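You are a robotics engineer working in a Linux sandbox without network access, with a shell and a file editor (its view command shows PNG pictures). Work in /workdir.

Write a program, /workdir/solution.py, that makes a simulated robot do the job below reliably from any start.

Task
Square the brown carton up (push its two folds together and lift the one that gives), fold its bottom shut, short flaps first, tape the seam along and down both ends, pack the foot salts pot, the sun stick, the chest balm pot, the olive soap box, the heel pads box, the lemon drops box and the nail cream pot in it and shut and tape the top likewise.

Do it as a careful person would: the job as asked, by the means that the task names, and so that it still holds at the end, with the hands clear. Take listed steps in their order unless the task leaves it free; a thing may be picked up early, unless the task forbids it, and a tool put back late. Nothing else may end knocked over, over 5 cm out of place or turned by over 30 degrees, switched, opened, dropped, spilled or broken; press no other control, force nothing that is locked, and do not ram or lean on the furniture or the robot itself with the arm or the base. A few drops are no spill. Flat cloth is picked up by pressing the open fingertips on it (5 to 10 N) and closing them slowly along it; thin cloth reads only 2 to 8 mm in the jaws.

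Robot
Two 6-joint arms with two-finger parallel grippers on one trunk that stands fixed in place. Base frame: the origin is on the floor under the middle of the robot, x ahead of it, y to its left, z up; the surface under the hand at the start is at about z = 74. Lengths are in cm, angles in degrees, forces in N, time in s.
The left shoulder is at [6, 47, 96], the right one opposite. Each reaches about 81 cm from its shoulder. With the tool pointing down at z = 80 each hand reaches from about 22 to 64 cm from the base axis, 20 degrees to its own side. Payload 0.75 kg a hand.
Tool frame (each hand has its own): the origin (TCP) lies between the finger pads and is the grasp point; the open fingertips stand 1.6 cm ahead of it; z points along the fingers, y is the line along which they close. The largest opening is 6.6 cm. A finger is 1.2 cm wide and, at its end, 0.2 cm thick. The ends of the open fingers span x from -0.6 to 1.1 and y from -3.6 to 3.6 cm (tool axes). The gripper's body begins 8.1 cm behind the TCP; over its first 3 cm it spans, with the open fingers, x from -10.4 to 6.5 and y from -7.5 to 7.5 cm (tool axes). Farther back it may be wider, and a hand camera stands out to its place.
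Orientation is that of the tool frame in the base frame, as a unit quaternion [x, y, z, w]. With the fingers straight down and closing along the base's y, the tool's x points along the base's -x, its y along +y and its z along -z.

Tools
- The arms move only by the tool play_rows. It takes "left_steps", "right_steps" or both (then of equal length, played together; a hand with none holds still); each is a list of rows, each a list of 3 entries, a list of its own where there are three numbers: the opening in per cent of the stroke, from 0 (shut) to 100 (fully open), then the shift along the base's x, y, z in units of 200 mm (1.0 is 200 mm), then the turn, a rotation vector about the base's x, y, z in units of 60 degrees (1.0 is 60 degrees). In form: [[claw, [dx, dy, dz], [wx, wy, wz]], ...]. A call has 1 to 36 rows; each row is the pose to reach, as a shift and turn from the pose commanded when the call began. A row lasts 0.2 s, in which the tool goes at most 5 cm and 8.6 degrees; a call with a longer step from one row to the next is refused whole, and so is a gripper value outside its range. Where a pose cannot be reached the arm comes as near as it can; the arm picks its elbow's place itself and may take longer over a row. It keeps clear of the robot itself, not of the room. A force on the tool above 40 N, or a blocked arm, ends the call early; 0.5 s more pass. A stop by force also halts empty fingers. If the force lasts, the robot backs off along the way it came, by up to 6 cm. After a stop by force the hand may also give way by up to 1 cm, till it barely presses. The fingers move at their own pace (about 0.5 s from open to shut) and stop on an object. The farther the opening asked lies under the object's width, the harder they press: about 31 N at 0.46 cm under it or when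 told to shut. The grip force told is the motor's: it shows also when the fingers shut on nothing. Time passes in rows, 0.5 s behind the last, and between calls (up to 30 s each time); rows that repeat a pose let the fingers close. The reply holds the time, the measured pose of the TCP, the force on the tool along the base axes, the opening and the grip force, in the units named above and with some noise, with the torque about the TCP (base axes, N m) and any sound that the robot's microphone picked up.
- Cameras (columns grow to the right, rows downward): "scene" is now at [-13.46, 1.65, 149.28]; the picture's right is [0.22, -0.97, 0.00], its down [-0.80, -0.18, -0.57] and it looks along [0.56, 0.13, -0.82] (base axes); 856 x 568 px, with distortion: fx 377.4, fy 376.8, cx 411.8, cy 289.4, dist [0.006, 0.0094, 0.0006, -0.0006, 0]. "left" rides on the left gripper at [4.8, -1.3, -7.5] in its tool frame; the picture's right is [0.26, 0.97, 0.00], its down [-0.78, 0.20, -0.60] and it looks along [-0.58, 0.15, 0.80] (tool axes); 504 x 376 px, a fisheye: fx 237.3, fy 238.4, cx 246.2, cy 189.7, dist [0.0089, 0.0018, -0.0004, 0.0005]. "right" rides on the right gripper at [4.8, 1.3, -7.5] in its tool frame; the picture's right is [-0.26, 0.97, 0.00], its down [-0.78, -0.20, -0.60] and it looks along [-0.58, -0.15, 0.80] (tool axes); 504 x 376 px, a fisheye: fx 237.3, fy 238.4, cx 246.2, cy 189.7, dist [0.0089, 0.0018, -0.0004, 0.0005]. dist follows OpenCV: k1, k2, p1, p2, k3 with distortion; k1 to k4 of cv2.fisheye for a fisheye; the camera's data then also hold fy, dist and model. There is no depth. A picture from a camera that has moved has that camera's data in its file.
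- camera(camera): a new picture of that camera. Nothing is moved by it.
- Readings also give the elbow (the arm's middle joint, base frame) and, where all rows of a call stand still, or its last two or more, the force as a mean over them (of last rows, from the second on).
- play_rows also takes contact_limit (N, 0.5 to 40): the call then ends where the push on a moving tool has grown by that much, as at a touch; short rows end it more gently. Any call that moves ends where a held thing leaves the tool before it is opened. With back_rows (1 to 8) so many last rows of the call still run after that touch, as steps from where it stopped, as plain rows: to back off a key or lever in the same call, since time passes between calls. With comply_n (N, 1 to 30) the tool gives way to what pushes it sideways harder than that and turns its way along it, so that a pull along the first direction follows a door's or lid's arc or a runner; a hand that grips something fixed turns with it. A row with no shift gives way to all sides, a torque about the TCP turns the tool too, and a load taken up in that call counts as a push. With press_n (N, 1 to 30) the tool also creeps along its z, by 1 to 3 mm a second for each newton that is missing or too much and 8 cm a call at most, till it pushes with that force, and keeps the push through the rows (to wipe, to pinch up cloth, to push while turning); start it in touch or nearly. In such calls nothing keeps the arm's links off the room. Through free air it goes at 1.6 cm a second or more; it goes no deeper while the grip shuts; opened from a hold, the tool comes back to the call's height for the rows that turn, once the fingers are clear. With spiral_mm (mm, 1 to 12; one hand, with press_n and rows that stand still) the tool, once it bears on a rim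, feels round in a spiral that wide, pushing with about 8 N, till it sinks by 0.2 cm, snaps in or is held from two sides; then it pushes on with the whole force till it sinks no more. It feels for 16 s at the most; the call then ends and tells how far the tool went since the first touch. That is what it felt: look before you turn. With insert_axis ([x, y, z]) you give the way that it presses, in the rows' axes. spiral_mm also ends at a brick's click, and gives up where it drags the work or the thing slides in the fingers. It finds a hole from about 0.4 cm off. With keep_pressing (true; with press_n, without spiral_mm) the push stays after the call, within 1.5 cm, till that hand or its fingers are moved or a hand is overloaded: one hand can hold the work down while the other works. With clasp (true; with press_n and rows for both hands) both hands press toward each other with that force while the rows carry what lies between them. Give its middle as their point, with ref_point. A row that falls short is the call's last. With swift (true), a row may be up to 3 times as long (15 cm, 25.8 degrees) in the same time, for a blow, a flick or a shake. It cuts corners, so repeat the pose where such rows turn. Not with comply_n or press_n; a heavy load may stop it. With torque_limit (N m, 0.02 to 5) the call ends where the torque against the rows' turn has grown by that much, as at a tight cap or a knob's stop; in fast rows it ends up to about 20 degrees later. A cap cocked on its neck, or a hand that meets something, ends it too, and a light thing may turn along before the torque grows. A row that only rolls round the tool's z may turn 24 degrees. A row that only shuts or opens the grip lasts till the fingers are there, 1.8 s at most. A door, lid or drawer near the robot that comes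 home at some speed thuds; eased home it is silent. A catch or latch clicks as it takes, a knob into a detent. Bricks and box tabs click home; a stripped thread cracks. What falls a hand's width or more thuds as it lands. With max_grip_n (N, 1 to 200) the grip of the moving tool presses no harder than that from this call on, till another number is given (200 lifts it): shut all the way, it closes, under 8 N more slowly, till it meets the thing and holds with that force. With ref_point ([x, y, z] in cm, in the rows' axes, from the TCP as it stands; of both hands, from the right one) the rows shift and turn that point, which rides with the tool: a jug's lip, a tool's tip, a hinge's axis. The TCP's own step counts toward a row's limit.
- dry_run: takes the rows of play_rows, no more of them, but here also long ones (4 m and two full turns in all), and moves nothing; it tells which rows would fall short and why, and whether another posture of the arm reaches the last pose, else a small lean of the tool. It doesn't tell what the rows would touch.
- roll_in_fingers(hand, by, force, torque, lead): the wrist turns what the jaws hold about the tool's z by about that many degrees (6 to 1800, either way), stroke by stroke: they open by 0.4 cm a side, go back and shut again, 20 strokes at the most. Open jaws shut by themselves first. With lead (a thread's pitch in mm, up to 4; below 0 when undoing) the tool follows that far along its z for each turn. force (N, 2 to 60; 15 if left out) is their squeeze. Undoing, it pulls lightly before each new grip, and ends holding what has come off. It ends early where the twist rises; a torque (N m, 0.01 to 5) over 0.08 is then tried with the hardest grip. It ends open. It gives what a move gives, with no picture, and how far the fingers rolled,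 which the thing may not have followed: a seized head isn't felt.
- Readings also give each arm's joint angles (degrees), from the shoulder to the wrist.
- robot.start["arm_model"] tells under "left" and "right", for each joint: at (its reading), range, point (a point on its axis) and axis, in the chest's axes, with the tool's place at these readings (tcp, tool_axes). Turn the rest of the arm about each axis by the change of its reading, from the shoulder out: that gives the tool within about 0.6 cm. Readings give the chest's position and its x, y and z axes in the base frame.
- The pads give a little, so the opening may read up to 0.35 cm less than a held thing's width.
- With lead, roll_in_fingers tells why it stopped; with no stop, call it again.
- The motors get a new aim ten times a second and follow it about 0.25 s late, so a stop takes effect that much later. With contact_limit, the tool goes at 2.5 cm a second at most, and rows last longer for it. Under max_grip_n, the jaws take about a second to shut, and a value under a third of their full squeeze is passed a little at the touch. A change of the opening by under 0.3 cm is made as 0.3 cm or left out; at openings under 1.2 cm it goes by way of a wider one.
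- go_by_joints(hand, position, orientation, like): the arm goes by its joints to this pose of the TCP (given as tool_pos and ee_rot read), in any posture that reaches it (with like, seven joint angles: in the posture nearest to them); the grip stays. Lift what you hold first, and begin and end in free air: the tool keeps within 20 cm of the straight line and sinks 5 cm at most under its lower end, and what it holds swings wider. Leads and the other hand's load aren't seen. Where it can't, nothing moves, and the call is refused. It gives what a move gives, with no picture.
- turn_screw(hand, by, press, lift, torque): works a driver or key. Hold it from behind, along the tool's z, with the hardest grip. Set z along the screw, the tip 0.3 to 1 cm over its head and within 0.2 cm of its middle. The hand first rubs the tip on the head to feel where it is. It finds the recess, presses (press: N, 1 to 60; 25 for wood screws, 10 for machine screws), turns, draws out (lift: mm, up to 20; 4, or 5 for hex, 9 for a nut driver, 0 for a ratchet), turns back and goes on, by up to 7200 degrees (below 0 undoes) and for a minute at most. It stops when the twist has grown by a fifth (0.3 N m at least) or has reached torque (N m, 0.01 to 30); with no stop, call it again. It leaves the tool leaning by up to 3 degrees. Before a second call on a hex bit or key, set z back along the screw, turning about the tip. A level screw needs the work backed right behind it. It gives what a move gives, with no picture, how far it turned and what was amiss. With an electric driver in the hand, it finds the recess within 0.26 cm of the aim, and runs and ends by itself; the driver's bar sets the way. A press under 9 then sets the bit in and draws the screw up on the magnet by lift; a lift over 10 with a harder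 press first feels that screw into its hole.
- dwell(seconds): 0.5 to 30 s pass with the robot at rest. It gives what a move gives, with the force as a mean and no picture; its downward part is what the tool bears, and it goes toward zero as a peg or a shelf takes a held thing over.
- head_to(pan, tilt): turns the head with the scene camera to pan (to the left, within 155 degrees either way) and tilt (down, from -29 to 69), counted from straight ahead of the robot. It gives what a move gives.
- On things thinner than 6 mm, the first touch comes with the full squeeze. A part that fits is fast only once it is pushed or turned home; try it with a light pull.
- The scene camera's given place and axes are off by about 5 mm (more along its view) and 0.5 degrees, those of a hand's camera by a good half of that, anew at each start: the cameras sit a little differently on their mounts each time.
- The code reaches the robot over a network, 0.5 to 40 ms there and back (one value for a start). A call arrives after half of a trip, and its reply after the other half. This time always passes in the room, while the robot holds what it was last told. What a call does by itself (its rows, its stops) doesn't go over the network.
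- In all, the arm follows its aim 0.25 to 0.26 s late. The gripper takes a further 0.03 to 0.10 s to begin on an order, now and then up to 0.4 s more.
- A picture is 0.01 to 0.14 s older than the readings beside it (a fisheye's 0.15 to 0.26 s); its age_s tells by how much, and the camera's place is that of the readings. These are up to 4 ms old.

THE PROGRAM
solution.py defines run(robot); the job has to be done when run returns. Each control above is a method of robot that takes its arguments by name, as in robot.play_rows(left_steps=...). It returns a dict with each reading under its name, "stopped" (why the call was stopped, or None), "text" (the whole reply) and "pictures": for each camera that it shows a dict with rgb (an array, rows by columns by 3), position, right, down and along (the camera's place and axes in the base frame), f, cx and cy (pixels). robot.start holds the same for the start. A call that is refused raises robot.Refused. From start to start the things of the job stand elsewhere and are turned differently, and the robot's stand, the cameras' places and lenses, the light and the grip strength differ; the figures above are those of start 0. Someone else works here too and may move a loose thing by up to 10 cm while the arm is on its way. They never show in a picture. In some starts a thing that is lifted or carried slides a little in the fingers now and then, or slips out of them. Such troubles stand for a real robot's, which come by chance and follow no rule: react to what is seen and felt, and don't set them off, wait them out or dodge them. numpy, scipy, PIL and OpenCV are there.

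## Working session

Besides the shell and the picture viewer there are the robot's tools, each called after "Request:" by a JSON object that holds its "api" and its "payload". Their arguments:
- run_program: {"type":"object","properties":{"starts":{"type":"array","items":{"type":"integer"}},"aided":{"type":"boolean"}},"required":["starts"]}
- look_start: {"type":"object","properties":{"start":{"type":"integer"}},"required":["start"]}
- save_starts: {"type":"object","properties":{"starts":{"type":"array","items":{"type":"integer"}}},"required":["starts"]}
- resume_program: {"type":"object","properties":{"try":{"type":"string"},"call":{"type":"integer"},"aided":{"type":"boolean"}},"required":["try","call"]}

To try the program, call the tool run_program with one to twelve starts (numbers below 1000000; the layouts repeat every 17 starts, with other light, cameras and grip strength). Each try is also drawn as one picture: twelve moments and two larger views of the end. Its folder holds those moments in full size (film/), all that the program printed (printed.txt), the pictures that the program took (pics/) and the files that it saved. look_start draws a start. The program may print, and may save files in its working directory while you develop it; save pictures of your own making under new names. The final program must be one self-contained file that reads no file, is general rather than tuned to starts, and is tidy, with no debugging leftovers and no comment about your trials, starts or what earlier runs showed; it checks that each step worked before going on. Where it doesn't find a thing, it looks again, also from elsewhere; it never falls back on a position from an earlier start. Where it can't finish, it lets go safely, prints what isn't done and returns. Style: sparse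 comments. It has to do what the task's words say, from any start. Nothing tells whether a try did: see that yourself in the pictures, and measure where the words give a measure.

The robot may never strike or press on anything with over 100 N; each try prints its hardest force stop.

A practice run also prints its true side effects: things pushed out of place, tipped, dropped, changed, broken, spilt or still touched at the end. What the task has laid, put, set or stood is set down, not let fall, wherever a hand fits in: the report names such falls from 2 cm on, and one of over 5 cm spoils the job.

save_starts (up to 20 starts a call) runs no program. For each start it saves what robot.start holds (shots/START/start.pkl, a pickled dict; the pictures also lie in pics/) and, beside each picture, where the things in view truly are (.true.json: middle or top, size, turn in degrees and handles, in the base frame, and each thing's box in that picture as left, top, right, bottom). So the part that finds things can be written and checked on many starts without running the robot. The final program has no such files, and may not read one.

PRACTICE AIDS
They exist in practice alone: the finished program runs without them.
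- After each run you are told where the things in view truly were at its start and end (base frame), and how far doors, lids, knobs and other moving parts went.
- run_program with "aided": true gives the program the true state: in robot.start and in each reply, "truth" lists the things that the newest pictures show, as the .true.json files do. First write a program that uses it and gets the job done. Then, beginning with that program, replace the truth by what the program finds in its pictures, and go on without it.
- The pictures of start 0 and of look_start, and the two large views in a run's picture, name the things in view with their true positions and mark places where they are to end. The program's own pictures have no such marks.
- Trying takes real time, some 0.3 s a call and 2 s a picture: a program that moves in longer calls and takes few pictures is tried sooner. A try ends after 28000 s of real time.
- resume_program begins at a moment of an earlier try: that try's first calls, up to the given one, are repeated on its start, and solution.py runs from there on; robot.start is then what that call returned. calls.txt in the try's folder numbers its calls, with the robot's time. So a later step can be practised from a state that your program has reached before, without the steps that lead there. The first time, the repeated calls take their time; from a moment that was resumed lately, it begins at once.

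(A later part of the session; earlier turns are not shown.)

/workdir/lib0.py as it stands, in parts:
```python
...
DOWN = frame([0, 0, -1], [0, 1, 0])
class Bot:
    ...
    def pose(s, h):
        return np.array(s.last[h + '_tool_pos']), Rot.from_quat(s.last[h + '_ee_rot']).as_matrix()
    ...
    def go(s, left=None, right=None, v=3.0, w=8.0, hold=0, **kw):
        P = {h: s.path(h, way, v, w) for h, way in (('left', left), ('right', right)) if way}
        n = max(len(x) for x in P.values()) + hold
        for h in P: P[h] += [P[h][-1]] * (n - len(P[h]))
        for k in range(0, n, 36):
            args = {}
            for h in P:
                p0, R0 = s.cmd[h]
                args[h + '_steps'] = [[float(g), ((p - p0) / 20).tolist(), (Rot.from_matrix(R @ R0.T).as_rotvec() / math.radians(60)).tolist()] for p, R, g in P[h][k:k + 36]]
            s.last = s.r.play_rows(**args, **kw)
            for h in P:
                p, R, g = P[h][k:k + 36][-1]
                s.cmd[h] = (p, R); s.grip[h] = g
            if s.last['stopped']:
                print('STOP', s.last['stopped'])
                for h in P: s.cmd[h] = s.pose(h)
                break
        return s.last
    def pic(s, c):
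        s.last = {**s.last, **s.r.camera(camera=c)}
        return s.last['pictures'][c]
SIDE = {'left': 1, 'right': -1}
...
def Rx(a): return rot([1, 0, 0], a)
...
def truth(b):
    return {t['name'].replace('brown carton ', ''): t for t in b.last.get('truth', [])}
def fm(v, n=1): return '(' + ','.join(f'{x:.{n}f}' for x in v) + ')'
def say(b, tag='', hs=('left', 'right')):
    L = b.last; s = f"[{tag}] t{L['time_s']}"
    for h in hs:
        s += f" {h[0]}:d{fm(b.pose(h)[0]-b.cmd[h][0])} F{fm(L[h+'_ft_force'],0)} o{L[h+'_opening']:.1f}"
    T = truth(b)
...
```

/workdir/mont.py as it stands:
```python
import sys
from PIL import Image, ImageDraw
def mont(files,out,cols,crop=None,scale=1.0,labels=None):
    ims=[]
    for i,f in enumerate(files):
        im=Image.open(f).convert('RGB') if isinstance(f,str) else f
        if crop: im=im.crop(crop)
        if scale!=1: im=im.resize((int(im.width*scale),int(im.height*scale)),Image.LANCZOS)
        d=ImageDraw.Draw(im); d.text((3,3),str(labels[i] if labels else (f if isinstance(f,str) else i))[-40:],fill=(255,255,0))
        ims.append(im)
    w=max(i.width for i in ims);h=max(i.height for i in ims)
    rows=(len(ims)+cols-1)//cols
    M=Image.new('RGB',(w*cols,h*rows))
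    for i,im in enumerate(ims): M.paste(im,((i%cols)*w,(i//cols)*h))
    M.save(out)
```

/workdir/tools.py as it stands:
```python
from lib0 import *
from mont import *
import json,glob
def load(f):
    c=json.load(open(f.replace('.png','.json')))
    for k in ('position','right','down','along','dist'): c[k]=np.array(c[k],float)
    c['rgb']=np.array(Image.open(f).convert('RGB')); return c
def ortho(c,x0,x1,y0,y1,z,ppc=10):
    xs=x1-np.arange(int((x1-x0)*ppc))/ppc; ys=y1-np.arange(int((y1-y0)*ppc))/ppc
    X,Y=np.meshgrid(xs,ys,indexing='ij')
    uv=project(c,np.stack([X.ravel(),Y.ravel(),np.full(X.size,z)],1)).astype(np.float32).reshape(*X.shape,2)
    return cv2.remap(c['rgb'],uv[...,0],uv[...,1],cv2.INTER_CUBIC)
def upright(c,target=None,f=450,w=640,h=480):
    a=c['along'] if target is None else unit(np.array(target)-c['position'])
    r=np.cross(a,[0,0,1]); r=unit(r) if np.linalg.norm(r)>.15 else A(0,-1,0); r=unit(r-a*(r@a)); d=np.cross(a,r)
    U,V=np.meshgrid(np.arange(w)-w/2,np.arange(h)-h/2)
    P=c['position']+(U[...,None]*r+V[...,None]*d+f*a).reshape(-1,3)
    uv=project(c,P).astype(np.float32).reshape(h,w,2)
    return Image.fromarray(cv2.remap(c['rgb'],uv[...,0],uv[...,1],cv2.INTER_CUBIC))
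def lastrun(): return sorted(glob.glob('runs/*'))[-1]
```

```bash
cd /workdir; python3 - <<'E'
s=open('lib0.py').read()
s=s.replace("""    return {t['name'].replace('brown carton ', ''): t for t in b.last.get('truth', [])}""","""    return {t['name'].replace('brown carton ', ''): t for t in b.last.get('truth', [])}
def ang(b):
    T = truth(b)
    for n in ('left wall', 'right wall'):
        if n in T: return T[n]['now']
    return 180 - T['back wall']['now'] if 'back wall' in T else -1""")
open('lib0.py','w').write(s)
E
cat > e1.py <<'E'
def tcp(tip,R): return np.array(tip)-1.6*R[:,2]
def run(robot):
    b=Bot(robot)
    robot.head_to(pan=0,tilt=48)
    b.go(left=[([38,25,95],DOWN,0)],right=[([38,-30,95],DOWN,0)])
    for al,ar in ((10,10),(10,32),(0,22),(10,45),(32,10)):
        b.pic('scene'); T=truth(b)
        w=T['back wall']; yr=w['pivot'][1]; yl=yr+37; cx=w['pivot'][0]
        RL=Rx(-al)@DOWN; RR=Rx(ar)@DOWN
        b.go(left=[(tcp([cx,yl+1.5,82],RL),RL,0)],right=[(tcp([cx,yr-1.5,82],RR),RR,0)])
        b.go(left=[(tcp([cx,yl+1.5,74.2],RL),RL,0)],right=[(tcp([cx,yr-1.5,74.2],RR),RR,0)],v=1.5)
        out=f'{al} {ar}: '
        for d in (0.5,2,3.2,4,4.6):
            b.go(left=[(tcp([cx-.35*d,yl-d,74.4-.2*d],RL),RL,0)],right=[(tcp([cx-.45*d,yr+d,74.4],RR),RR,0)],v=.4)
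            a=ang(b)
            out+=f" {fm(b.last['left_ft_force'],0)}/{b.last['right_ft_force'][1]:.0f}:{a:.1f}"
            if a>8 or b.last['stopped']: break
        print(out, truth(b)['back wall']['pivot']); b.pic('scene')
        if a>8: break
        b.go(left=[(tcp([cx,yl+2.5,74.5],RL),RL,0),(tcp([cx,yl+3,82],RL),RL,0)],right=[(tcp([cx,yr-2.5,74.5],RR),RR,0),(tcp([cx,yr-3,82],RR),RR,0)],v=1)
    say(b)
E
cat lib0.py e1.py > solution.py
```

```text
(no output)
```

Request:
{"api": "run_program", "payload": {"starts": [3], "aided": true}}

```text
start 3: the program ran to its end; ended at 56 s after 43 calls; force stops 5, the hardest at 40 N; side effects: none; picture: runs/008_start3/film.png
truly, at the start (base frame, cm): foot salts pot middle [63.8, 16.5, 77.7], turned -75.0 degrees; brown carton inside top [36.1, 1.3, 82.7], turned -88.0 degrees; sun stick middle [45.9, -31.3, 78.8], turned -70.0 degrees; chest balm pot middle [45.6, 22.1, 77.0], turned -33.0 degrees; olive soap box middle [37.2, 29.0, 78.6], turned -160.0 degrees; heel pads box middle [58.2, -21.8, 78.4], turned 118.0 degrees; lemon drops box middle [31.8, -27.7, 77.9], turned 34.0 degrees; nail cream pot middle [31.4, 22.3, 77.4], turned 12.0 degrees; brown carton back bottom flap middle [32.2, -13.8, 76.0], turned to 0.0 degrees (shut 90.0, open 0.0); brown carton back wall middle [41.1, -13.5, 76.0], turned to 178.0 degrees (shut 90.0, open 0.0); packing board middle [40.8, -6.1, 74.4], turned -88.0 degrees; brown carton front bottom flap middle [31.7, 1.2, 75.1], turned to 0.0 degrees (shut 90.0, open 0.0); brown carton back top flap middle [50.0, -13.3, 76.0], turned to 0.0 degrees (shut 90.0, open 0.0); brown carton left bottom flap middle [32.0, 4.7, 75.7], turned to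 0.0 degrees (shut 90.0, open 0.0); brown carton left wall middle [40.5, 4.9, 75.7], turned to 2.0 degrees (shut 90.0, open 0.0); brown carton front top flap middle [49.5, 1.7, 75.1], turned to 0.0 degrees (shut 90.0, open 0.0)
truly, at the end (base frame, cm): foot salts pot middle [63.8, 16.5, 77.7], turned -75.0 degrees; brown carton inside top [38.4, 0.3, 82.7], turned -92.0 degrees; sun stick middle [46.9, -30.4, 78.8], turned -73.0 degrees; chest balm pot middle [46.1, 22.1, 77.0], turned -34.0 degrees; olive soap box middle [37.3, 29.1, 78.6], turned -160.0 degrees; heel pads box middle [58.2, -21.8, 78.4], turned 118.0 degrees; lemon drops box middle [31.8, -27.9, 77.9], turned 32.0 degrees; nail cream pot middle [31.5, 22.3, 77.4], turned 12.0 degrees; brown carton right wall middle [42.4, -18.4, 75.3], turned to 2.0 degrees (shut 90.0, open 0.0); brown carton left wall middle [43.0, 3.7, 75.7], turned to 2.0 degrees (shut 90.0, open 0.0); brown carton right bottom flap middle [33.9, -18.1, 75.3], turned to -0.0 degrees (shut 90.0, open 0.0); brown carton left bottom flap middle [34.5, 3.9, 75.7], turned to 0.0 degrees (shut 90.0, open 0.0); brown carton back wall middle [42.5, -14.8, 76.0], turned to 178.0 degrees (shut 90.0, open 0.0); brown carton left top flap middle [51.5, 3.4, 75.7], turned to 0.0 degrees (shut 90.0, open 0.0); brown carton back bottom flap middle [33.6, -14.6, 76.0], turned to 0.0 degrees (shut 90.0, open 0.0); brown carton back top flap middle [51.4, -15.1, 76.0], turned to 0.0 degrees (shut 90.0, open 0.0)
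truly, parts that move: brown carton back bottom flap turns from 90 (shut) to 0 (open) degrees: 0 at the start, 0 to 0 on the way, 0 at the end; brown carton back wall turns from 90 (shut) to 0 (open) degrees: 178 at the start, 178 to 178 on the way, 178 at the end; brown carton front bottom flap turns from 90 (shut) to 0 (open) degrees: 0 at the start, 0 to 0 on the way, 0 at the end; brown carton back top flap turns from 90 (shut) to 0 (open) degrees: 0 at the start, 0 to 0 on the way, 0 at the end; brown carton left bottom flap turns from 90 (shut) to 0 (open) degrees: 0 at the start, 0 to 0 on the way, 0 at the end; brown carton left wall turns from 90 (shut) to 0 (open) degrees: 2 at the start, 2 to 2.1 on the way, 2 at the end; brown carton front top flap turns from 90 (shut) to 0 (open) degrees: 0 at the start, 0 to 0 on the way, 0 at the end; brown carton left top flap turns from 90 (shut) to 0 (open) degrees: 0 at the start, 0 to 0 on the way, 0 at the end
STOP stopped in row 4 (left hand): the force on the tool passed its limit at 40 N (the readings are from after the stop); the commanded pose is now the measured one
10 10:  (-6,7,9)/-6:2.0 (-10,16,17)/-15:2.0 (2,-1,1)/0:2.0 [41.4, -24.7, 75.8]
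STOP stopped in row 4 (left hand): the force on the tool passed its limit at 40 N (the readings are from after the stop); the commanded pose is now the measured one
10 32:  (-7,8,7)/-7:2.0 (-13,21,20)/-18:2.1 (1,-0,4)/-1:2.0 [41.9, -24.7, 75.8]
STOP stopped in row 2 (left hand): the force on the tool passed its limit at 40 N (the readings are from after the stop); the commanded pose is now the measured one
0 22:  (-7,9,7)/-7:2.0 (-11,19,15)/-15:2.0 (-15,27,23)/-23:2.1 (3,-3,5)/1:2.0 [42.1, -25.0, 75.8]
STOP stopped in row 4 (left hand): the force on the tool passed its limit at 40 N (the readings are from after the stop); the commanded pose is now the measured one
10 45:  (-8,9,7)/-6:2.0 (-12,22,19)/-16:2.1 (-0,1,2)/-1:2.0 [42.3, -25.3, 75.8]
STOP stopped in row 3 (left hand): the force on the tool passed its limit at 40 N (the readings are from after the stop); the commanded pose is now the measured one
32 10:  (-6,6,6)/-9:2.0 (-12,21,19)/-16:2.0 (0,1,3)/-1:2.0 [42.2, -25.8, 75.8]
[] t55.9 l:d(-0.3,-0.1,-0.9) F(2,-2,-6) o0.0 r:d(-0.3,-0.1,-0.9) F(-1,0,-6) o0.0 | bbf=0 btf=0 bw=178 fbf=0 lbf=0 ltf=0 lw=2
```

```bash
cd /workdir; cat runs/006_start3/calls.txt | tr '\n' ';'; ls runs/006_start3/film; python3 -c "
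from tools import *
fs=sorted(glob.glob('runs/006_start3/pics/*scene.png'))[6:]
print(fs)
ims=[upright(load(f),[41,-6,80],f=800,w=640,h=400) for f in fs][:3]
mont(ims+sorted(glob.glob('runs/006_start3/film/*'))[5:8],'v/a.png',2)
"
```

```text
1 1.1 s head_to;2 1.1 s camera;3 3.5 s play_rows;4 3.5 s camera;5 6.0 s play_rows;6 8.0 s play_rows;7 8.0 s camera;8 9.1 s play_rows;9 10.1 s play_rows;10 11.4 s play_rows;11 12.7 s play_rows;12 12.7 s camera;13 14.4 s play_rows;14 16.2 s play_rows;15 16.2 s camera;16 17.5 s play_rows;17 19.9 s play_rows;18 19.9 s camera;19 22.5 s play_rows;20 24.1 s play_rows;21 24.2 s camera;22 27.7 s play_rows;23 32.4 s play_rows;24 33.7 s play_rows;25 35.6 s play_rows;26 37.6 s play_rows;27 39.9 s play_rows;28 39.9 s camera;29 60.5 s dwell;00_0s.png
01_1s.png
02_4s.png
03_8s.png
04_13s.png
05_16s.png
06_24s.png
07_32s.png
08_38s.png
09_40s.png
10_60s.png
11_60s.png
['runs/006_start3/pics/018_scene.png', 'runs/006_start3/pics/021_scene.png', 'runs/006_start3/pics/030_scene.png']
```

View /workdir/v/a.png

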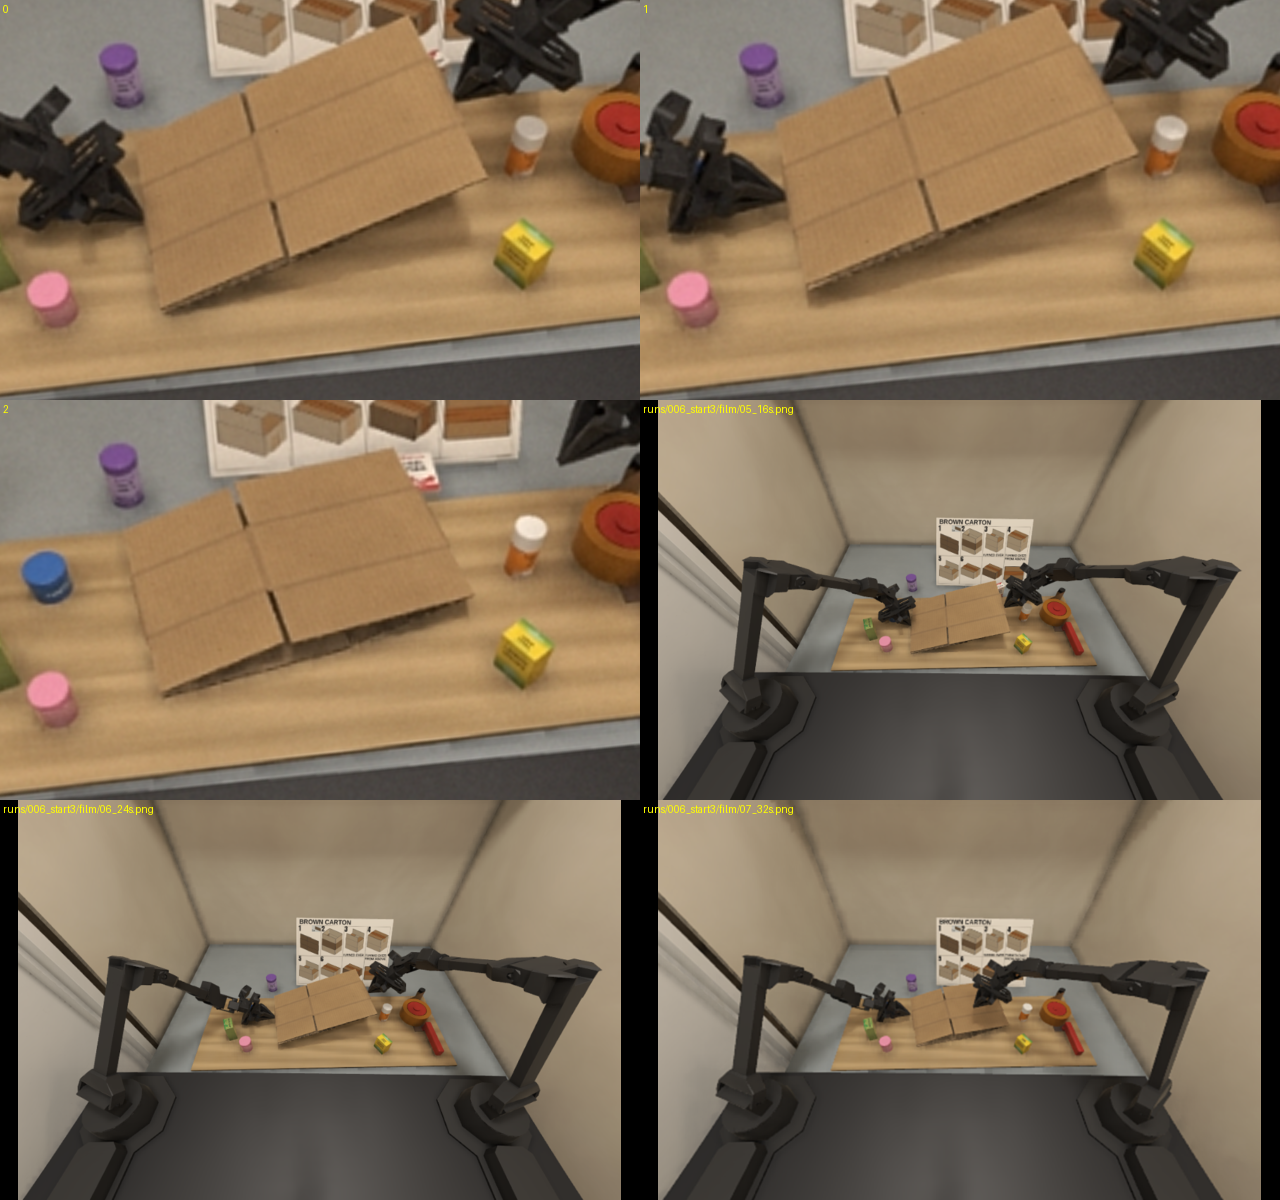

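```bash
cd /workdir; python3 - <<'E'
s=open('lib0.py').read()
s=s.replace("""            if s.last['stopped']:
                print('STOP', s.last['stopped'])
                for h in P: s.cmd[h] = s.pose(h)""","""            with open('log.pkl', 'ab') as f: pickle.dump((dict(s.cmd), {k: v for k, v in s.last.items() if k not in ('pictures', 'text')}), f)
            if s.last['stopped']:
                print('STOP', s.last['stopped'][:90])
                for h in SIDE: s.cmd[h] = s.pose(h)""")
open('lib0.py','w').write(s)
E
cat > e1.py <<'E'
def tcp(tip,R): return np.array(tip)-1.6*R[:,2]
def run(robot):
    b=Bot(robot)
    robot.head_to(pan=0,tilt=48)
    b.go(left=[([38,25,95],DOWN,0)],right=[([38,-30,95],DOWN,0)])
    al=ar=36
    RL=Rx(-al)@DOWN; RR=Rx(ar)@DOWN
    for gl,gr in ((0.25,1.15),(0,1.15),(0.25,1.6),(0.25,0.7),(0.6,1.15)):
        b.pic('scene'); T=truth(b)
        w=T['back wall']; yr=w['pivot'][1]; yl=yr+37; cx=w['pivot'][0]
        GL,GR=gl/.066,gr/.066
        b.go(left=[(tcp([cx,yl+2,82],RL),RL,GL)],right=[(tcp([cx,yr-2,82],RR),RR,GR)])
        b.go(left=[(tcp([cx,yl+2,74.2+.3*gl],RL),RL,GL)],right=[(tcp([cx,yr-2,74.2+.3*gr],RR),RR,GR)],v=1.5)
        out=f"{b.last['left_opening']} {b.last['right_opening']}: "
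        for d in (0.5,1.5,2.3,3,3.6):
            b.go(left=[(tcp([cx-.35*d,yl-d+.4*gl,74.5+.3*gl+.1*d],RL),RL,GL)],right=[(tcp([cx-.45*d,yr+d-.4*gr,74.5+.3*gr+.1*d],RR),RR,GR)],v=.4)
            a=ang(b)
            out+=f" {fm(b.last['left_ft_force'],0)}/{b.last['right_ft_force'][1]:.0f}:{a:.1f}"
            if a>8 or b.last['stopped']: break
        print(out, truth(b)['back wall']['pivot']); b.pic('scene')
        if a>8: break
        b.go(left=[(tcp([cx,yl+2.5,74.8],RL),RL,GL),(tcp([cx,yl+3,82],RL),RL,GL)],right=[(tcp([cx,yr-2.5,75],RR),RR,GR),(tcp([cx,yr-3,82],RR),RR,GR)],v=1)
    say(b)
E
cat lib0.py e1.py > solution.py
```

```text
(no output)
```

Request:
{"api": "run_program", "payload": {"starts": [3], "aided": true}}

```text
start 3: the program ran to its end; ended at 67 s after 52 calls; force stops 1, the hardest at 42 N; side effects: none; picture: runs/009_start3/film.png
truly, at the start (base frame, cm): foot salts pot middle [63.8, 16.5, 77.7], turned -75.0 degrees; brown carton inside top [36.1, 1.3, 82.7], turned -88.0 degrees; sun stick middle [45.9, -31.3, 78.8], turned -70.0 degrees; chest balm pot middle [45.6, 22.1, 77.0], turned -33.0 degrees; olive soap box middle [37.2, 29.0, 78.6], turned -160.0 degrees; heel pads box middle [58.2, -21.8, 78.4], turned 118.0 degrees; lemon drops box middle [31.8, -27.7, 77.9], turned 34.0 degrees; nail cream pot middle [31.4, 22.3, 77.4], turned 12.0 degrees; brown carton back bottom flap middle [32.2, -13.8, 76.0], turned to 0.0 degrees (shut 90.0, open 0.0); brown carton back wall middle [41.1, -13.5, 76.0], turned to 178.0 degrees (shut 90.0, open 0.0); packing board middle [40.8, -6.1, 74.4], turned -88.0 degrees; brown carton front bottom flap middle [31.7, 1.2, 75.1], turned to 0.0 degrees (shut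 90.0, open 0.0); brown carton back top flap middle [50.0, -13.3, 76.0], turned to 0.0 degrees (shut 90.0, open 0.0); brown carton left bottom flap middle [32.0, 4.7, 75.7], turned to 0.0 degrees (shut 90.0, open 0.0); brown carton left wall middle [40.5, 4.9, 75.7], turned to 2.0 degrees (shut 90.0, open 0.0); brown carton front top flap middle [49.5, 1.7, 75.1], turned to 0.0 degrees (shut 90.0, open 0.0)
truly, at the end (base frame, cm): foot salts pot middle [63.8, 16.5, 77.7], turned -75.0 degrees; brown carton inside top [35.3, 3.4, 82.7], turned -93.0 degrees; sun stick middle [45.9, -31.3, 78.8], turned -70.0 degrees; chest balm pot middle [45.7, 22.1, 77.0], turned -34.0 degrees; olive soap box middle [36.7, 31.8, 76.4], turned -164.0 degrees; heel pads box middle [58.2, -21.8, 78.4], turned 118.0 degrees; lemon drops box middle [31.9, -27.7, 77.9], turned 34.0 degrees; nail cream pot middle [31.5, 22.3, 77.4], turned 12.0 degrees; brown carton left wall middle [40.0, 6.7, 75.7], turned to 2.0 degrees (shut 90.0, open 0.0); brown carton right wall middle [38.9, -15.3, 75.3], turned to 2.0 degrees (shut 90.0, open 0.0); brown carton left bottom flap middle [31.5, 7.1, 75.7], turned to 0.1 degrees (shut 90.0, open 0.0); brown carton right top flap middle [47.4, -15.7, 75.3], turned to -0.1 degrees (shut 90.0, open 0.0); brown carton right bottom flap middle [30.4, -14.9, 75.3], turned to -0.0 degrees (shut 90.0, open 0.0); brown carton back wall middle [39.1, -11.8, 76.0], turned to 178.0 degrees (shut 90.0, open 0.0); brown carton left top flap middle [48.5, 6.3, 75.7], turned to 0.1 degrees (shut 90.0, open 0.0); brown carton front bottom flap middle [30.9, 3.6, 75.1], turned to 0.0 degrees (shut 90.0, open 0.0)
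truly, parts that move: brown carton back bottom flap turns from 90 (shut) to 0 (open) degrees: 0 at the start, 0 to 0.1 on the way, 0.1 at the end; brown carton back wall turns from 90 (shut) to 0 (open) degrees: 178 at the start, 178 to 178 on the way, 178 at the end; brown carton front bottom flap turns from 90 (shut) to 0 (open) degrees: 0 at the start, 0 to 0 on the way, 0 at the end; brown carton back top flap turns from 90 (shut) to 0 (open) degrees: 0 at the start, 0 to 0.1 on the way, 0.1 at the end; brown carton left bottom flap turns from 90 (shut) to 0 (open) degrees: 0 at the start, 0 to 0.1 on the way, 0.1 at the end; brown carton left wall turns from 90 (shut) to 0 (open) degrees: 2 at the start, 2 to 2.1 on the way, 2 at the end; brown carton front top flap turns from 90 (shut) to 0 (open) degrees: 0 at the start, 0 to 0 on the way, 0 at the end; brown carton left top flap turns from 90 (shut) to 0 (open) degrees: 0 at the start, 0 to 0.1 on the way, 0.1 at the end
0.17 1.02:  (-5,6,5)/-6:2.0 (-6,13,8)/-10:2.0 (-10,18,12)/-14:2.0 (-11,24,14)/-21:2.0 (-11,26,14)/-24:2.0 [41.7, -24.5, 75.8]
0.0 1.04:  (-6,5,4)/-6:2.0 (-5,12,6)/-10:2.0 (-7,16,9)/-14:2.0 (-7,20,9)/-18:2.0 (-9,25,13)/-22:2.0 [41.2, -24.5, 75.7]
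STOP stopped in row 6 (left hand): the force on the tool passed its limit at 42 N (the readings
0.2 1.6:  (-6,3,10)/-2:2.0 (-7,12,16)/-5:2.0 (-8,17,19)/-6:2.1 (-10,21,19)/-11:2.1 (-12,25,21)/-15:2.1 [39.2, -22.1, 75.8]
0.17 0.59:  (-5,5,6)/-3:2.0 (-9,14,9)/-11:2.0 (-8,18,10)/-15:2.0 (-10,23,14)/-18:2.0 (-10,28,14)/-21:2.0 [39.8, -23.3, 75.9]
0.59 1.1:  (-5,6,7)/-3:2.0 (-10,15,11)/-10:2.0 (-11,22,17)/-15:2.0 (-9,24,14)/-18:2.0 (-11,30,17)/-23:2.0 [39.3, -22.9, 75.8]
[] t67.4 l:d(0.0,0.4,-0.6) F(5,-4,-5) o0.6 r:d(-0.2,0.1,-0.0) F(1,1,-6) o1.1 | bbf=0 btf=0 bw=178 fbf=0 lbf=0 ltf=0 lw=2
```

```bash
cd /workdir; cat > e1.py <<'E'
def tcp(tip,R): return np.array(tip)-1.6*R[:,2]
def run(robot):
    b=Bot(robot); b.grip={'left':0,'right':0}
    RR=Rx(35)@DOWN
    tgt=tcp([40.8,-24.6+17.9,88.4],RR); p0=b.pose('right')[0]
    n=math.ceil(np.linalg.norm(tgt-p0)/.7)
    b.pic('scene'); b.pic('left'); b.pic('right')
    for k in range(3,17,2):
        b.go(right=[(p0+(tgt-p0)*k/n,RR,0)],v=.7); b.pic('scene');b.pic('left'); b.pic('right')
        T=truth(b); tips=[b.pose(h)[0]+1.6*b.pose(h)[1][:,2] for h in SIDE]
        print(k,ang(b),fm(tips[0]),fm(tips[1]),fm(b.last['left_ft_force'],0),fm(b.last['right_ft_force'],0),[(n_,T[n_]['centre'],T[n_]['pivot']) for n_ in ('left wall','back wall') if n_ in T])
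        if b.last['stopped']: break
E
cat lib0.py e1.py > solution.py
```

```text
(no output)
```

Request:
{"api": "resume_program", "payload": {"try": "006_start3", "call": 20, "aided": true}}

```text
start 3: the program ran to its end; ended at 34 s after 31 calls; force stops 1, the hardest at 44 N; side effects: none; picture: runs/010_start3/film.png
truly, at the start (base frame, cm): foot salts pot middle [63.8, 16.5, 77.7], turned -75.0 degrees; brown carton inside top [36.1, 1.3, 82.7], turned -88.0 degrees; sun stick middle [45.9, -31.3, 78.8], turned -70.0 degrees; chest balm pot middle [45.6, 22.1, 77.0], turned -33.0 degrees; olive soap box middle [37.2, 29.0, 78.6], turned -160.0 degrees; heel pads box middle [58.2, -21.8, 78.4], turned 118.0 degrees; lemon drops box middle [31.8, -27.7, 77.9], turned 34.0 degrees; nail cream pot middle [31.4, 22.3, 77.4], turned 12.0 degrees; brown carton back bottom flap middle [32.2, -13.8, 76.0], turned to 0.0 degrees (shut 90.0, open 0.0); brown carton back wall middle [41.1, -13.5, 76.0], turned to 178.0 degrees (shut 90.0, open 0.0); packing board middle [40.8, -6.1, 74.4], turned -88.0 degrees; brown carton front bottom flap middle [31.7, 1.2, 75.1], turned to 0.0 degrees (shut 90.0, open 0.0); brown carton back top flap middle [50.0, -13.3, 76.0], turned to 0.0 degrees (shut 90.0, open 0.0); brown carton left bottom flap middle [32.0, 4.7, 75.7], turned to 0.0 degrees (shut 90.0, open 0.0); brown carton left wall middle [40.5, 4.9, 75.7], turned to 2.0 degrees (shut 90.0, open 0.0); brown carton front top flap middle [49.5, 1.7, 75.1], turned to 0.0 degrees (shut 90.0, open 0.0)
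truly, at the end (base frame, cm): brown carton middle [46.3, 4.0, 77.1], turned -84.0 degrees; foot salts pot middle [63.8, 16.5, 77.7], turned -75.0 degrees; brown carton inside top [41.5, 4.8, 84.5], turned -84.0 degrees; sun stick middle [45.9, -31.3, 78.8], turned -70.0 degrees; chest balm pot middle [48.5, 24.8, 77.0], turned -36.0 degrees; olive soap box middle [37.3, 29.1, 78.6], turned -160.0 degrees; lemon drops box middle [31.9, -27.6, 77.9], turned 34.0 degrees; nail cream pot middle [31.5, 22.3, 77.4], turned 12.0 degrees; brown carton left wall middle [46.0, 7.6, 77.2], turned to 2.2 degrees (shut 90.0, open 0.0); brown carton back wall middle [47.8, -10.5, 80.6], turned to 177.8 degrees (shut 90.0, open 0.0); brown carton back bottom flap middle [39.0, -11.5, 80.3], turned to 0.1 degrees (shut 90.0, open 0.0); brown carton left top flap middle [54.4, 8.5, 77.4], turned to -0.0 degrees (shut 90.0, open 0.0); brown carton left bottom flap middle [37.5, 6.7, 77.0], turned to -1.1 degrees (shut 90.0, open 0.0); brown carton front top flap middle [55.2, 5.0, 77.4], turned to 0.4 degrees (shut 90.0, open 0.0); brown carton front bottom flap middle [37.5, 3.1, 76.9], turned to 1.3 degrees (shut 90.0, open 0.0); brown carton back top flap middle [56.6, -9.6, 80.8], turned to -0.2 degrees (shut 90.0, open 0.0)
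truly, parts that move: brown carton back bottom flap turns from 90 (shut) to 0 (open) degrees: 0 at the start, 0 to 0.1 on the way, 0.1 at the end; brown carton back wall turns from 90 (shut) to 0 (open) degrees: 178 at the start, 177.8 to 178 on the way, 177.8 at the end; brown carton front bottom flap turns from 90 (shut) to 0 (open) degrees: 0 at the start, 0 to 1.3 on the way, 1.3 at the end; brown carton back top flap turns from 90 (shut) to 0 (open) degrees: 0 at the start, -0.2 to 0 on the way, -0.2 at the end; brown carton left bottom flap turns from 90 (shut) to 0 (open) degrees: 0 at the start, -1.1 to 0 on the way, -1.1 at the end; brown carton left wall turns from 90 (shut) to 0 (open) degrees: 2 at the start, 2 to 2.2 on the way, 2.2 at the end; brown carton front top flap turns from 90 (shut) to 0 (open) degrees: 0 at the start, 0 to 0.4 on the way, 0.4 at the end; brown carton left top flap turns from 90 (shut) to 0 (open) degrees: 0 at the start, 0 to 0 on the way, -0 at the end
3 2.1 (43.4,13.0,77.8) (48.4,-22.5,88.2) (-2,3,4) (-9,-9,2) [('left wall', [44.2, 5.8, 80.8], [45.4, -1.3, 82.8]), ('back wall', [47.1, -11.7, 85.9], [48.8, -22.3, 88.6])]
5 2.1 (43.8,13.4,77.8) (48.5,-22.2,88.2) (-1,4,3) (1,-8,3) [('left wall', [44.5, 6.2, 80.8], [45.7, -0.9, 82.8]), ('back wall', [47.3, -11.3, 85.9], [48.9, -21.9, 88.6])]
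7 2.1 (44.2,13.9,77.7) (48.5,-21.8,88.0) (-2,6,4) (9,-10,2) [('left wall', [44.9, 6.7, 80.7], [45.9, -0.5, 82.7]), ('back wall', [47.4, -10.9, 85.8], [48.9, -21.5, 88.4])]
9 2.1 (44.5,14.3,77.7) (48.6,-21.4,87.9) (-1,10,5) (6,-13,3) [('left wall', [45.2, 7.1, 80.6], [46.1, 0.0, 82.7]), ('back wall', [47.6, -10.5, 85.7], [49.0, -21.1, 88.3])]
11 2.1 (44.9,14.8,77.6) (48.6,-20.9,87.9) (-1,12,6) (6,-16,3) [('left wall', [45.5, 7.6, 80.6], [46.4, 0.5, 82.6]), ('back wall', [47.7, -10.0, 85.7], [49.0, -20.6, 88.3])]
STOP stopped in row 2 (right hand): the arm was blocked; the commanded pose is now the measured
13 2.2 (45.3,15.3,77.7) (48.8,-20.7,87.8) (-2,2,2) (-0,0,-1) [('left wall', [45.8, 7.7, 77.9], [46.6, 0.3, 78.9]), ('back wall', [47.7, -10.6, 80.4], [48.9, -21.5, 81.4])]
15 2.2 (45.1,15.1,77.7) (44.3,-13.9,87.8) (-1,1,1) (7,2,-0) [('left wall', [46.0, 7.6, 77.2], [46.7, 0.2, 78.5]), ('back wall', [47.8, -10.5, 80.6], [48.9, -21.3, 82.2])]
```

```bash
cd /workdir; cat > e1.py <<'E'
def tcp(tip,R): return np.array(tip)-1.6*R[:,2]
def run(robot):
    b=Bot(robot)
    robot.head_to(pan=0,tilt=48)
    b.go(left=[([38,25,95],DOWN,0)],right=[([38,-30,95],DOWN,0)])
    for al,ar,gl,gr in ((36,36,0.25,1.15),(36,10,0.25,0),(36,36,0,0),(22,22,0,0)):
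        RL=Rx(-al)@DOWN; RR=Rx(ar)@DOWN
        b.pic('scene'); T=truth(b)
        w=T['back wall']; yr=w['pivot'][1]; yl=yr+37; cx=w['pivot'][0]
        GL,GR=gl/.066,gr/.066
        b.go(left=[(tcp([cx,yl+2,82],RL),RL,GL)],right=[(tcp([cx,yr-2,82],RR),RR,GR)])
        b.go(left=[(tcp([cx,yl+2,74.2+.3*gl],RL),RL,GL)],right=[(tcp([cx,yr-2,74.2+.3*gr],RR),RR,GR)],v=1.5)
        out=f"{b.last['left_opening']} {b.last['right_opening']}: "
        for d,up in ((0.5,0),(1.2,0),(1.5,2.5),(2.3,2.5),(3,2.5),(3.6,2.5),(4.1,2.5)):
            b.go(left=[(tcp([cx-.35*d,yl-d+.4*gl,74.6+.3*gl+.2*d],RL),RL,GL)],right=[(tcp([cx-.45*d,yr+d-.4*gr,74.5+.3*gr+.1*d+up],RR),RR,GR)],v=.4)
            a=ang(b)
            out+=f" {fm(b.last['left_ft_force'],0)}/{b.last['right_ft_force'][1]:.0f}:{a:.1f}"
            if a>8 or b.last['stopped']: break
        print(out, truth(b)['back wall']['pivot']); b.pic('scene')
        if a>8: break
        b.go(right=[(tcp([cx,yr+1,74.8+.3*gr],RR),RR,GR)],left=[(tcp([cx,yl-1,74.6+.3*gl],RL),RL,GL)],v=.5)
        b.go(left=[(tcp([cx,yl+2.5,74.8],RL),RL,GL),(tcp([cx,yl+3,82],RL),RL,GL)],right=[(tcp([cx,yr-2.5,75],RR),RR,GR),(tcp([cx,yr-3,82],RR),RR,GR)],v=1)
    say(b)
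E
cat lib0.py e1.py > solution.py
```

```text
(no output)
```

Request:
{"api": "run_program", "payload": {"starts": [3], "aided": true}}

```text
start 3: the program ran to its end; ended at 71 s after 54 calls; force stops 0; side effects: none; picture: runs/011_start3/film.png
truly, at the start (base frame, cm): foot salts pot middle [63.8, 16.5, 77.7], turned -75.0 degrees; brown carton inside top [36.1, 1.3, 82.7], turned -88.0 degrees; sun stick middle [45.9, -31.3, 78.8], turned -70.0 degrees; chest balm pot middle [45.6, 22.1, 77.0], turned -33.0 degrees; olive soap box middle [37.2, 29.0, 78.6], turned -160.0 degrees; heel pads box middle [58.2, -21.8, 78.4], turned 118.0 degrees; lemon drops box middle [31.8, -27.7, 77.9], turned 34.0 degrees; nail cream pot middle [31.4, 22.3, 77.4], turned 12.0 degrees; brown carton back bottom flap middle [32.2, -13.8, 76.0], turned to 0.0 degrees (shut 90.0, open 0.0); brown carton back wall middle [41.1, -13.5, 76.0], turned to 178.0 degrees (shut 90.0, open 0.0); packing board middle [40.8, -6.1, 74.4], turned -88.0 degrees; brown carton front bottom flap middle [31.7, 1.2, 75.1], turned to 0.0 degrees (shut 90.0, open 0.0); brown carton back top flap middle [50.0, -13.3, 76.0], turned to 0.0 degrees (shut 90.0, open 0.0); brown carton left bottom flap middle [32.0, 4.7, 75.7], turned to 0.0 degrees (shut 90.0, open 0.0); brown carton left wall middle [40.5, 4.9, 75.7], turned to 2.0 degrees (shut 90.0, open 0.0); brown carton front top flap middle [49.5, 1.7, 75.1], turned to 0.0 degrees (shut 90.0, open 0.0)
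truly, at the end (base frame, cm): foot salts pot middle [63.8, 16.5, 77.7], turned -75.0 degrees; brown carton inside top [38.9, 2.2, 82.7], turned -93.0 degrees; sun stick middle [46.0, -29.1, 78.8], turned -72.0 degrees; chest balm pot middle [46.1, 22.3, 77.0], turned -34.0 degrees; olive soap box middle [37.2, 29.1, 78.6], turned -159.0 degrees; heel pads box middle [58.2, -21.8, 78.4], turned 118.0 degrees; lemon drops box middle [31.8, -27.7, 77.9], turned 34.0 degrees; nail cream pot middle [31.4, 22.3, 77.4], turned 12.0 degrees; brown carton right wall middle [42.3, -16.5, 75.3], turned to 2.0 degrees (shut 90.0, open 0.0); brown carton left wall middle [43.5, 5.5, 75.7], turned to 2.0 degrees (shut 90.0, open 0.0); brown carton left bottom flap middle [35.1, 6.0, 75.7], turned to -0.0 degrees (shut 90.0, open 0.0); brown carton right bottom flap middle [33.8, -16.0, 75.3], turned to -0.0 degrees (shut 90.0, open 0.0); brown carton back wall middle [42.5, -13.0, 76.0], turned to 178.0 degrees (shut 90.0, open 0.0); brown carton left top flap middle [52.0, 5.0, 75.7], turned to 0.0 degrees (shut 90.0, open 0.0); brown carton front bottom flap middle [34.5, 2.5, 75.1], turned to 0.4 degrees (shut 90.0, open 0.0); brown carton back bottom flap middle [33.7, -12.5, 76.0], turned to 0.0 degrees (shut 90.0, open 0.0)
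truly, parts that move: brown carton back bottom flap turns from 90 (shut) to 0 (open) degrees: 0 at the start, 0 to 0 on the way, 0 at the end; brown carton back wall turns from 90 (shut) to 0 (open) degrees: 178 at the start, 172.9 to 178 on the way, 178 at the end; brown carton front bottom flap turns from 90 (shut) to 0 (open) degrees: 0 at the start, 0 to 0.4 on the way, 0.4 at the end; brown carton back top flap turns from 90 (shut) to 0 (open) degrees: 0 at the start, 0 to 0 on the way, 0 at the end; brown carton left bottom flap turns from 90 (shut) to 0 (open) degrees: 0 at the start, 0 to 0 on the way, -0 at the end; brown carton left wall turns from 90 (shut) to 0 (open) degrees: 2 at the start, 2 to 7.1 on the way, 2 at the end; brown carton front top flap turns from 90 (shut) to 0 (open) degrees: 0 at the start, 0 to 0 on the way, 0 at the end; brown carton left top flap turns from 90 (shut) to 0 (open) degrees: 0 at the start, 0 to 0 on the way, 0 at the end
0.17 1.02:  (-6,6,4)/-6:2.0 (-6,10,5)/-9:2.0 (-6,11,7)/-6:2.0 (-6,15,6)/-9:6.6 (-7,18,6)/-14:7.1 (-8,21,6)/-16:7.1 (-8,23,7)/-19:6.9 [41.6, -24.5, 77.1]
0.17 0.0:  (-5,6,7)/-9:2.0 (-7,9,5)/-11:2.0 (-6,9,5)/-6:2.0 (-6,15,6)/-9:2.0 (-7,18,4)/-16:2.0 (-7,21,7)/-18:2.0 (-5,22,6)/-21:2.0 [40.8, -24.2, 77.2]
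0.0 0.0:  (-6,4,4)/-4:2.0 (-7,9,6)/-10:2.0 (-7,11,7)/-6:2.0 (-9,16,9)/-10:2.0 (-8,18,10)/-13:2.0 (-9,22,9)/-16:2.0 (-10,24,8)/-19:2.0 [42.0, -24.3, 77.0]
0.0 0.0:  (-6,8,6)/-5:2.0 (-6,8,5)/-7:2.0 (-7,10,4)/-5:2.0 (-8,14,6)/-9:2.0 (-9,19,6)/-13:2.0 (-8,20,6)/-16:2.0 (-9,23,6)/-17:2.0 [41.7, -24.1, 77.1]
[] t71.1 l:d(-0.8,0.4,-1.0) F(1,-2,-6) o0.0 r:d(-0.8,-0.1,-0.7) F(-2,1,-7) o0.0 | bbf=0 btf=0 bw=178 fbf=0 lbf=-0 ltf=0 lw=2
```

```bash
cd /workdir; cat > e1.py <<'E'
def tcp(tip,R): return np.array(tip)-1.6*R[:,2]
def run(robot):
    b=Bot(robot)
    robot.head_to(pan=0,tilt=48)
    b.go(left=[([38,25,95],DOWN,0)],right=[([38,-30,95],DOWN,0)])
    al,ar,gl,gr=36,36,0.25,1.15
    RL=Rx(-al)@DOWN; RR=Rx(ar)@DOWN
    b.pic('scene'); T=truth(b)
    w=T['back wall']; yr=w['pivot'][1]; yl=yr+37; cx=w['pivot'][0]
    GL,GR=gl/.066,gr/.066
    b.go(left=[(tcp([cx,yl+2,82],RL),RL,GL)],right=[(tcp([cx,yr-2,82],RR),RR,GR)])
    b.go(left=[(tcp([cx,yl+2,74.2+.3*gl],RL),RL,GL)],right=[(tcp([cx,yr-2,74.2+.3*gr],RR),RR,GR)],v=1.5)
    for d,up in ((0.5,0),(1.2,0),(1.5,2.5),(2.3,2.5),(2.6,3)):
        b.go(left=[(tcp([cx-.35*d,yl-d+.4*gl,74.6+.3*gl+.2*d],RL),RL,GL)],right=[(tcp([cx-.45*d,yr+d-.4*gr,74.5+.3*gr+.1*d+up],RR),RR,GR)],v=.4)
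    say(b)
    for a in (15,25,40,55,70,85,95,105,115,125,115,105,95,85,70,55):
        t=math.radians(a); e=max(0,2-a/40)
        RL=Rx(-min(48,max(al,a-70)))@DOWN
        b.go(left=[(tcp([cx-.2*e,yl-e,74.7],RL),RL,GL)],right=[(tcp([cx-.3*e,yr+15-15*math.cos(t)+e-.3,75.2+15*math.sin(t)],RR),RR,GR)],v=.7); say(b,a)
        if a in(40,95,125): b.pic('scene')
    b.go(right=[([cx,-30,100],RR,0)],left=[([cx,25,100],RL,0)]); b.pic('scene'); say(b)
    b.last=robot.dwell(seconds=20); say(b)
E
sed -i "s/s += ' | ' + ' '.join(f\"{''.join(w\[0\] for w in n.split())}={t\['now'\]:.0f}\" for n, t in sorted(T.items()) if 'now' in t)/s += f' | a={ang(b):.0f} ' + ' '.join(f\"{''.join(w[0] for w in n.split()[:2])}={t['now']:.0f}\" for n, t in sorted(T.items()) if 'flap' in n and abs(t['now']) > 1.5)/" lib0.py; cat lib0.py e1.py > solution.py; grep -n "a={ang" lib0.py
```

```text
113:    s += f' | a={ang(b):.0f} ' + ' '.join(f"{''.join(w[0] for w in n.split()[:2])}={t['now']:.0f}" for n, t in sorted(T.items()) if 'flap' in n and abs(t['now']) > 1.5)
```

Request:
{"api": "run_program", "payload": {"starts": [3], "aided": true}}

```text
start 3: the program ran to its end; ended at 60 s after 33 calls; force stops 0; side effects: none; picture: runs/012_start3/film.png
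truly, at the start (base frame, cm): foot salts pot middle [63.8, 16.5, 77.7], turned -75.0 degrees; brown carton inside top [36.1, 1.3, 82.7], turned -88.0 degrees; sun stick middle [45.9, -31.3, 78.8], turned -70.0 degrees; chest balm pot middle [45.6, 22.1, 77.0], turned -33.0 degrees; olive soap box middle [37.2, 29.0, 78.6], turned -160.0 degrees; heel pads box middle [58.2, -21.8, 78.4], turned 118.0 degrees; lemon drops box middle [31.8, -27.7, 77.9], turned 34.0 degrees; nail cream pot middle [31.4, 22.3, 77.4], turned 12.0 degrees; brown carton back bottom flap middle [32.2, -13.8, 76.0], turned to 0.0 degrees (shut 90.0, open 0.0); brown carton back wall middle [41.1, -13.5, 76.0], turned to 178.0 degrees (shut 90.0, open 0.0); packing board middle [40.8, -6.1, 74.4], turned -88.0 degrees; brown carton front bottom flap middle [31.7, 1.2, 75.1], turned to 0.0 degrees (shut 90.0, open 0.0); brown carton back top flap middle [50.0, -13.3, 76.0], turned to 0.0 degrees (shut 90.0, open 0.0); brown carton left bottom flap middle [32.0, 4.7, 75.7], turned to 0.0 degrees (shut 90.0, open 0.0); brown carton left wall middle [40.5, 4.9, 75.7], turned to 2.0 degrees (shut 90.0, open 0.0); brown carton front top flap middle [49.5, 1.7, 75.1], turned to 0.0 degrees (shut 90.0, open 0.0)
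truly, at the end (base frame, cm): brown carton middle [38.1, -11.1, 75.1], turned -80.0 degrees; foot salts pot middle [63.8, 16.5, 77.7], turned -75.0 degrees; brown carton inside top [33.7, -11.9, 82.7], turned -80.0 degrees; sun stick middle [45.9, -31.3, 78.8], turned -70.0 degrees; chest balm pot middle [46.8, 23.4, 77.0], turned -37.0 degrees; olive soap box middle [37.2, 29.0, 78.6], turned -160.0 degrees; lemon drops box middle [31.9, -27.9, 77.9], turned 32.0 degrees; nail cream pot middle [31.4, 22.3, 77.4], turned 12.0 degrees; brown carton back wall middle [38.9, -15.5, 89.8], turned to 107.3 degrees (shut 90.0, open 0.0); brown carton right wall middle [40.5, -24.3, 82.4], turned to 72.7 degrees (shut 90.0, open 0.0); brown carton back bottom flap middle [30.2, -17.1, 89.8], turned to 0.0 degrees (shut 90.0, open 0.0); brown carton right bottom flap middle [32.1, -25.8, 82.4], turned to 0.4 degrees (shut 90.0, open 0.0); brown carton back top flap middle [47.6, -14.0, 89.8], turned to 0.0 degrees (shut 90.0, open 0.0); brown carton left top flap middle [44.9, -0.8, 82.5], turned to 0.0 degrees (shut 90.0, open 0.0); brown carton left wall middle [36.6, -2.3, 82.5], turned to 72.7 degrees (shut 90.0, open 0.0); red tape gun middle [43.4, -45.0, 77.8], turned 2.0 degrees
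truly, parts that move: brown carton back bottom flap turns from 90 (shut) to 0 (open) degrees: 0 at the start, 0 to 0 on the way, 0 at the end; brown carton back wall turns from 90 (shut) to 0 (open) degrees: 178 at the start, 45 to 178 on the way, 107.3 at the end; brown carton front bottom flap turns from 90 (shut) to 0 (open) degrees: 0 at the start, 0 to 0 on the way, 0 at the end; brown carton back top flap turns from 90 (shut) to 0 (open) degrees: 0 at the start, 0 to 0 on the way, 0 at the end; brown carton left bottom flap turns from 90 (shut) to 0 (open) degrees: 0 at the start, 0 to 0 on the way, 0 at the end; brown carton left wall turns from 90 (shut) to 0 (open) degrees: 2 at the start, 2 to 135 on the way, 72.7 at the end; brown carton front top flap turns from 90 (shut) to 0 (open) degrees: 0 at the start, 0 to 0 on the way, 0 at the end; brown carton left top flap turns from 90 (shut) to 0 (open) degrees: 0 at the start, 0 to 0 on the way, 0 at the end
[] t13.6 l:d(0.9,2.6,-0.3) F(-4,14,6) o0.0 r:d(1.0,-2.7,-0.6) F(9,-11,-7) o0.9 | a=10 
[15] t14.5 l:d(0.3,1.7,0.2) F(-10,13,10) o0.0 r:d(0.2,-2.2,-1.0) F(-2,-10,-6) o1.0 | a=12 
[25] t15.8 l:d(0.4,1.5,0.1) F(-6,14,8) o0.0 r:d(0.3,-2.1,-0.9) F(-1,-12,-2) o1.0 | a=22 
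[40] t17.5 l:d(0.4,1.3,0.2) F(-1,6,6) o0.0 r:d(0.4,-1.8,-0.7) F(-2,-8,-3) o1.0 | a=37 
[55] t19.3 l:d(0.5,1.1,0.1) F(0,5,5) o0.0 r:d(0.5,-1.5,-0.6) F(-1,-8,-1) o1.1 | a=52  C[41.5, 1.5, 75.1] y-88.0 t0
[70] t21.0 l:d(0.4,0.7,0.2) F(1,2,5) o0.1 r:d(0.1,-0.7,-0.1) F(-7,-6,-1) o1.1 | a=71  C[41.4, 1.4, 75.2] y-89.0 t1
[85] t22.7 l:d(0.3,0.5,0.2) F(5,-1,1) o0.1 r:d(-0.0,-0.6,-0.0) F(-7,-6,1) o1.1 | a=85  C[41.4, 1.4, 75.2] y-89.0 t1
[95] t24.0 l:d(0.4,0.7,0.2) F(2,3,4) o0.1 r:d(1.0,-1.8,0.0) F(-8,-12,2) o1.0 | a=92  C[42.0, 1.0, 75.2] y-86.0 t1
[105] t25.4 l:d(0.5,0.8,0.2) F(2,3,3) o0.1 r:d(1.2,-2.0,-0.2) F(-8,-14,2) o1.0 | a=128  C[41.9, -5.1, 77.6] y-87.0 t5
[115] t26.7 l:d(1.0,1.4,0.2) F(2,6,3) o0.2 r:d(0.9,-1.9,-0.4) F(-8,-14,1) o1.0 | a=131  C[41.9, -2.4, 76.9] y-89.0 t7
[125] t28.0 l:d(1.4,2.0,0.1) F(2,9,2) o0.1 r:d(1.7,-2.4,-0.0) F(-8,-18,5) o1.0 | a=135  C[43.1, -1.0, 76.8] y-88.0 t9
[115] t29.4 l:d(0.9,1.6,0.1) F(-0,7,4) o0.1 r:d(1.0,-1.0,-1.3) F(10,4,-2) o1.1 | a=135  C[42.3, -1.8, 76.9] y-89.0 t9
[105] t30.7 l:d(0.9,1.5,0.2) F(0,5,5) o0.1 r:d(0.7,-0.6,-1.2) F(10,5,-3) o1.1 | a=129  C[41.8, -2.8, 77.0] y-90.0 t8
[95] t32.0 l:d(0.6,1.2,0.2) F(0,4,5) o0.1 r:d(0.1,-0.0,-0.8) F(9,6,-2) o1.1 | a=115  C[41.1, -2.6, 75.8] y-87.0 t3
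[85] t33.4 l:d(0.4,0.9,0.2) F(1,3,4) o0.2 r:d(-0.0,0.4,-0.4) F(8,6,-1) o1.1 | a=106  C[40.4, -3.1, 75.2] y-83.0 t2
[70] t35.1 l:d(0.0,0.7,0.2) F(0,3,4) o0.2 r:d(-0.2,0.8,0.7) F(4,4,7) o1.2 | a=99  C[38.7, -4.5, 75.1] y-72.0 t0
[55] t36.8 l:d(-0.1,0.7,0.2) F(-2,3,4) o0.2 r:d(0.9,0.7,2.6) F(4,1,24) o1.3 | a=86  C[38.7, -4.5, 75.1] y-72.0 t0
STOP stopped in row 7 (right hand): the held thing left the tool; the commanded pose is now the
[] t39.0 l:d(0.0,0.0,0.0) F(-0,1,1) o0.0 r:d(0.0,0.0,0.0) F(-0,0,0) o0.0 | a=73  C[38.1, -11.1, 75.1] y-80.0 t0
[] t59.6 l:d(0.1,-0.0,0.0) F(-1,1,0) o0.0 r:d(0.0,0.0,-0.0) F(0,1,1) o0.0 | a=73  C[38.1, -11.1, 75.1] y-80.0 t0
```

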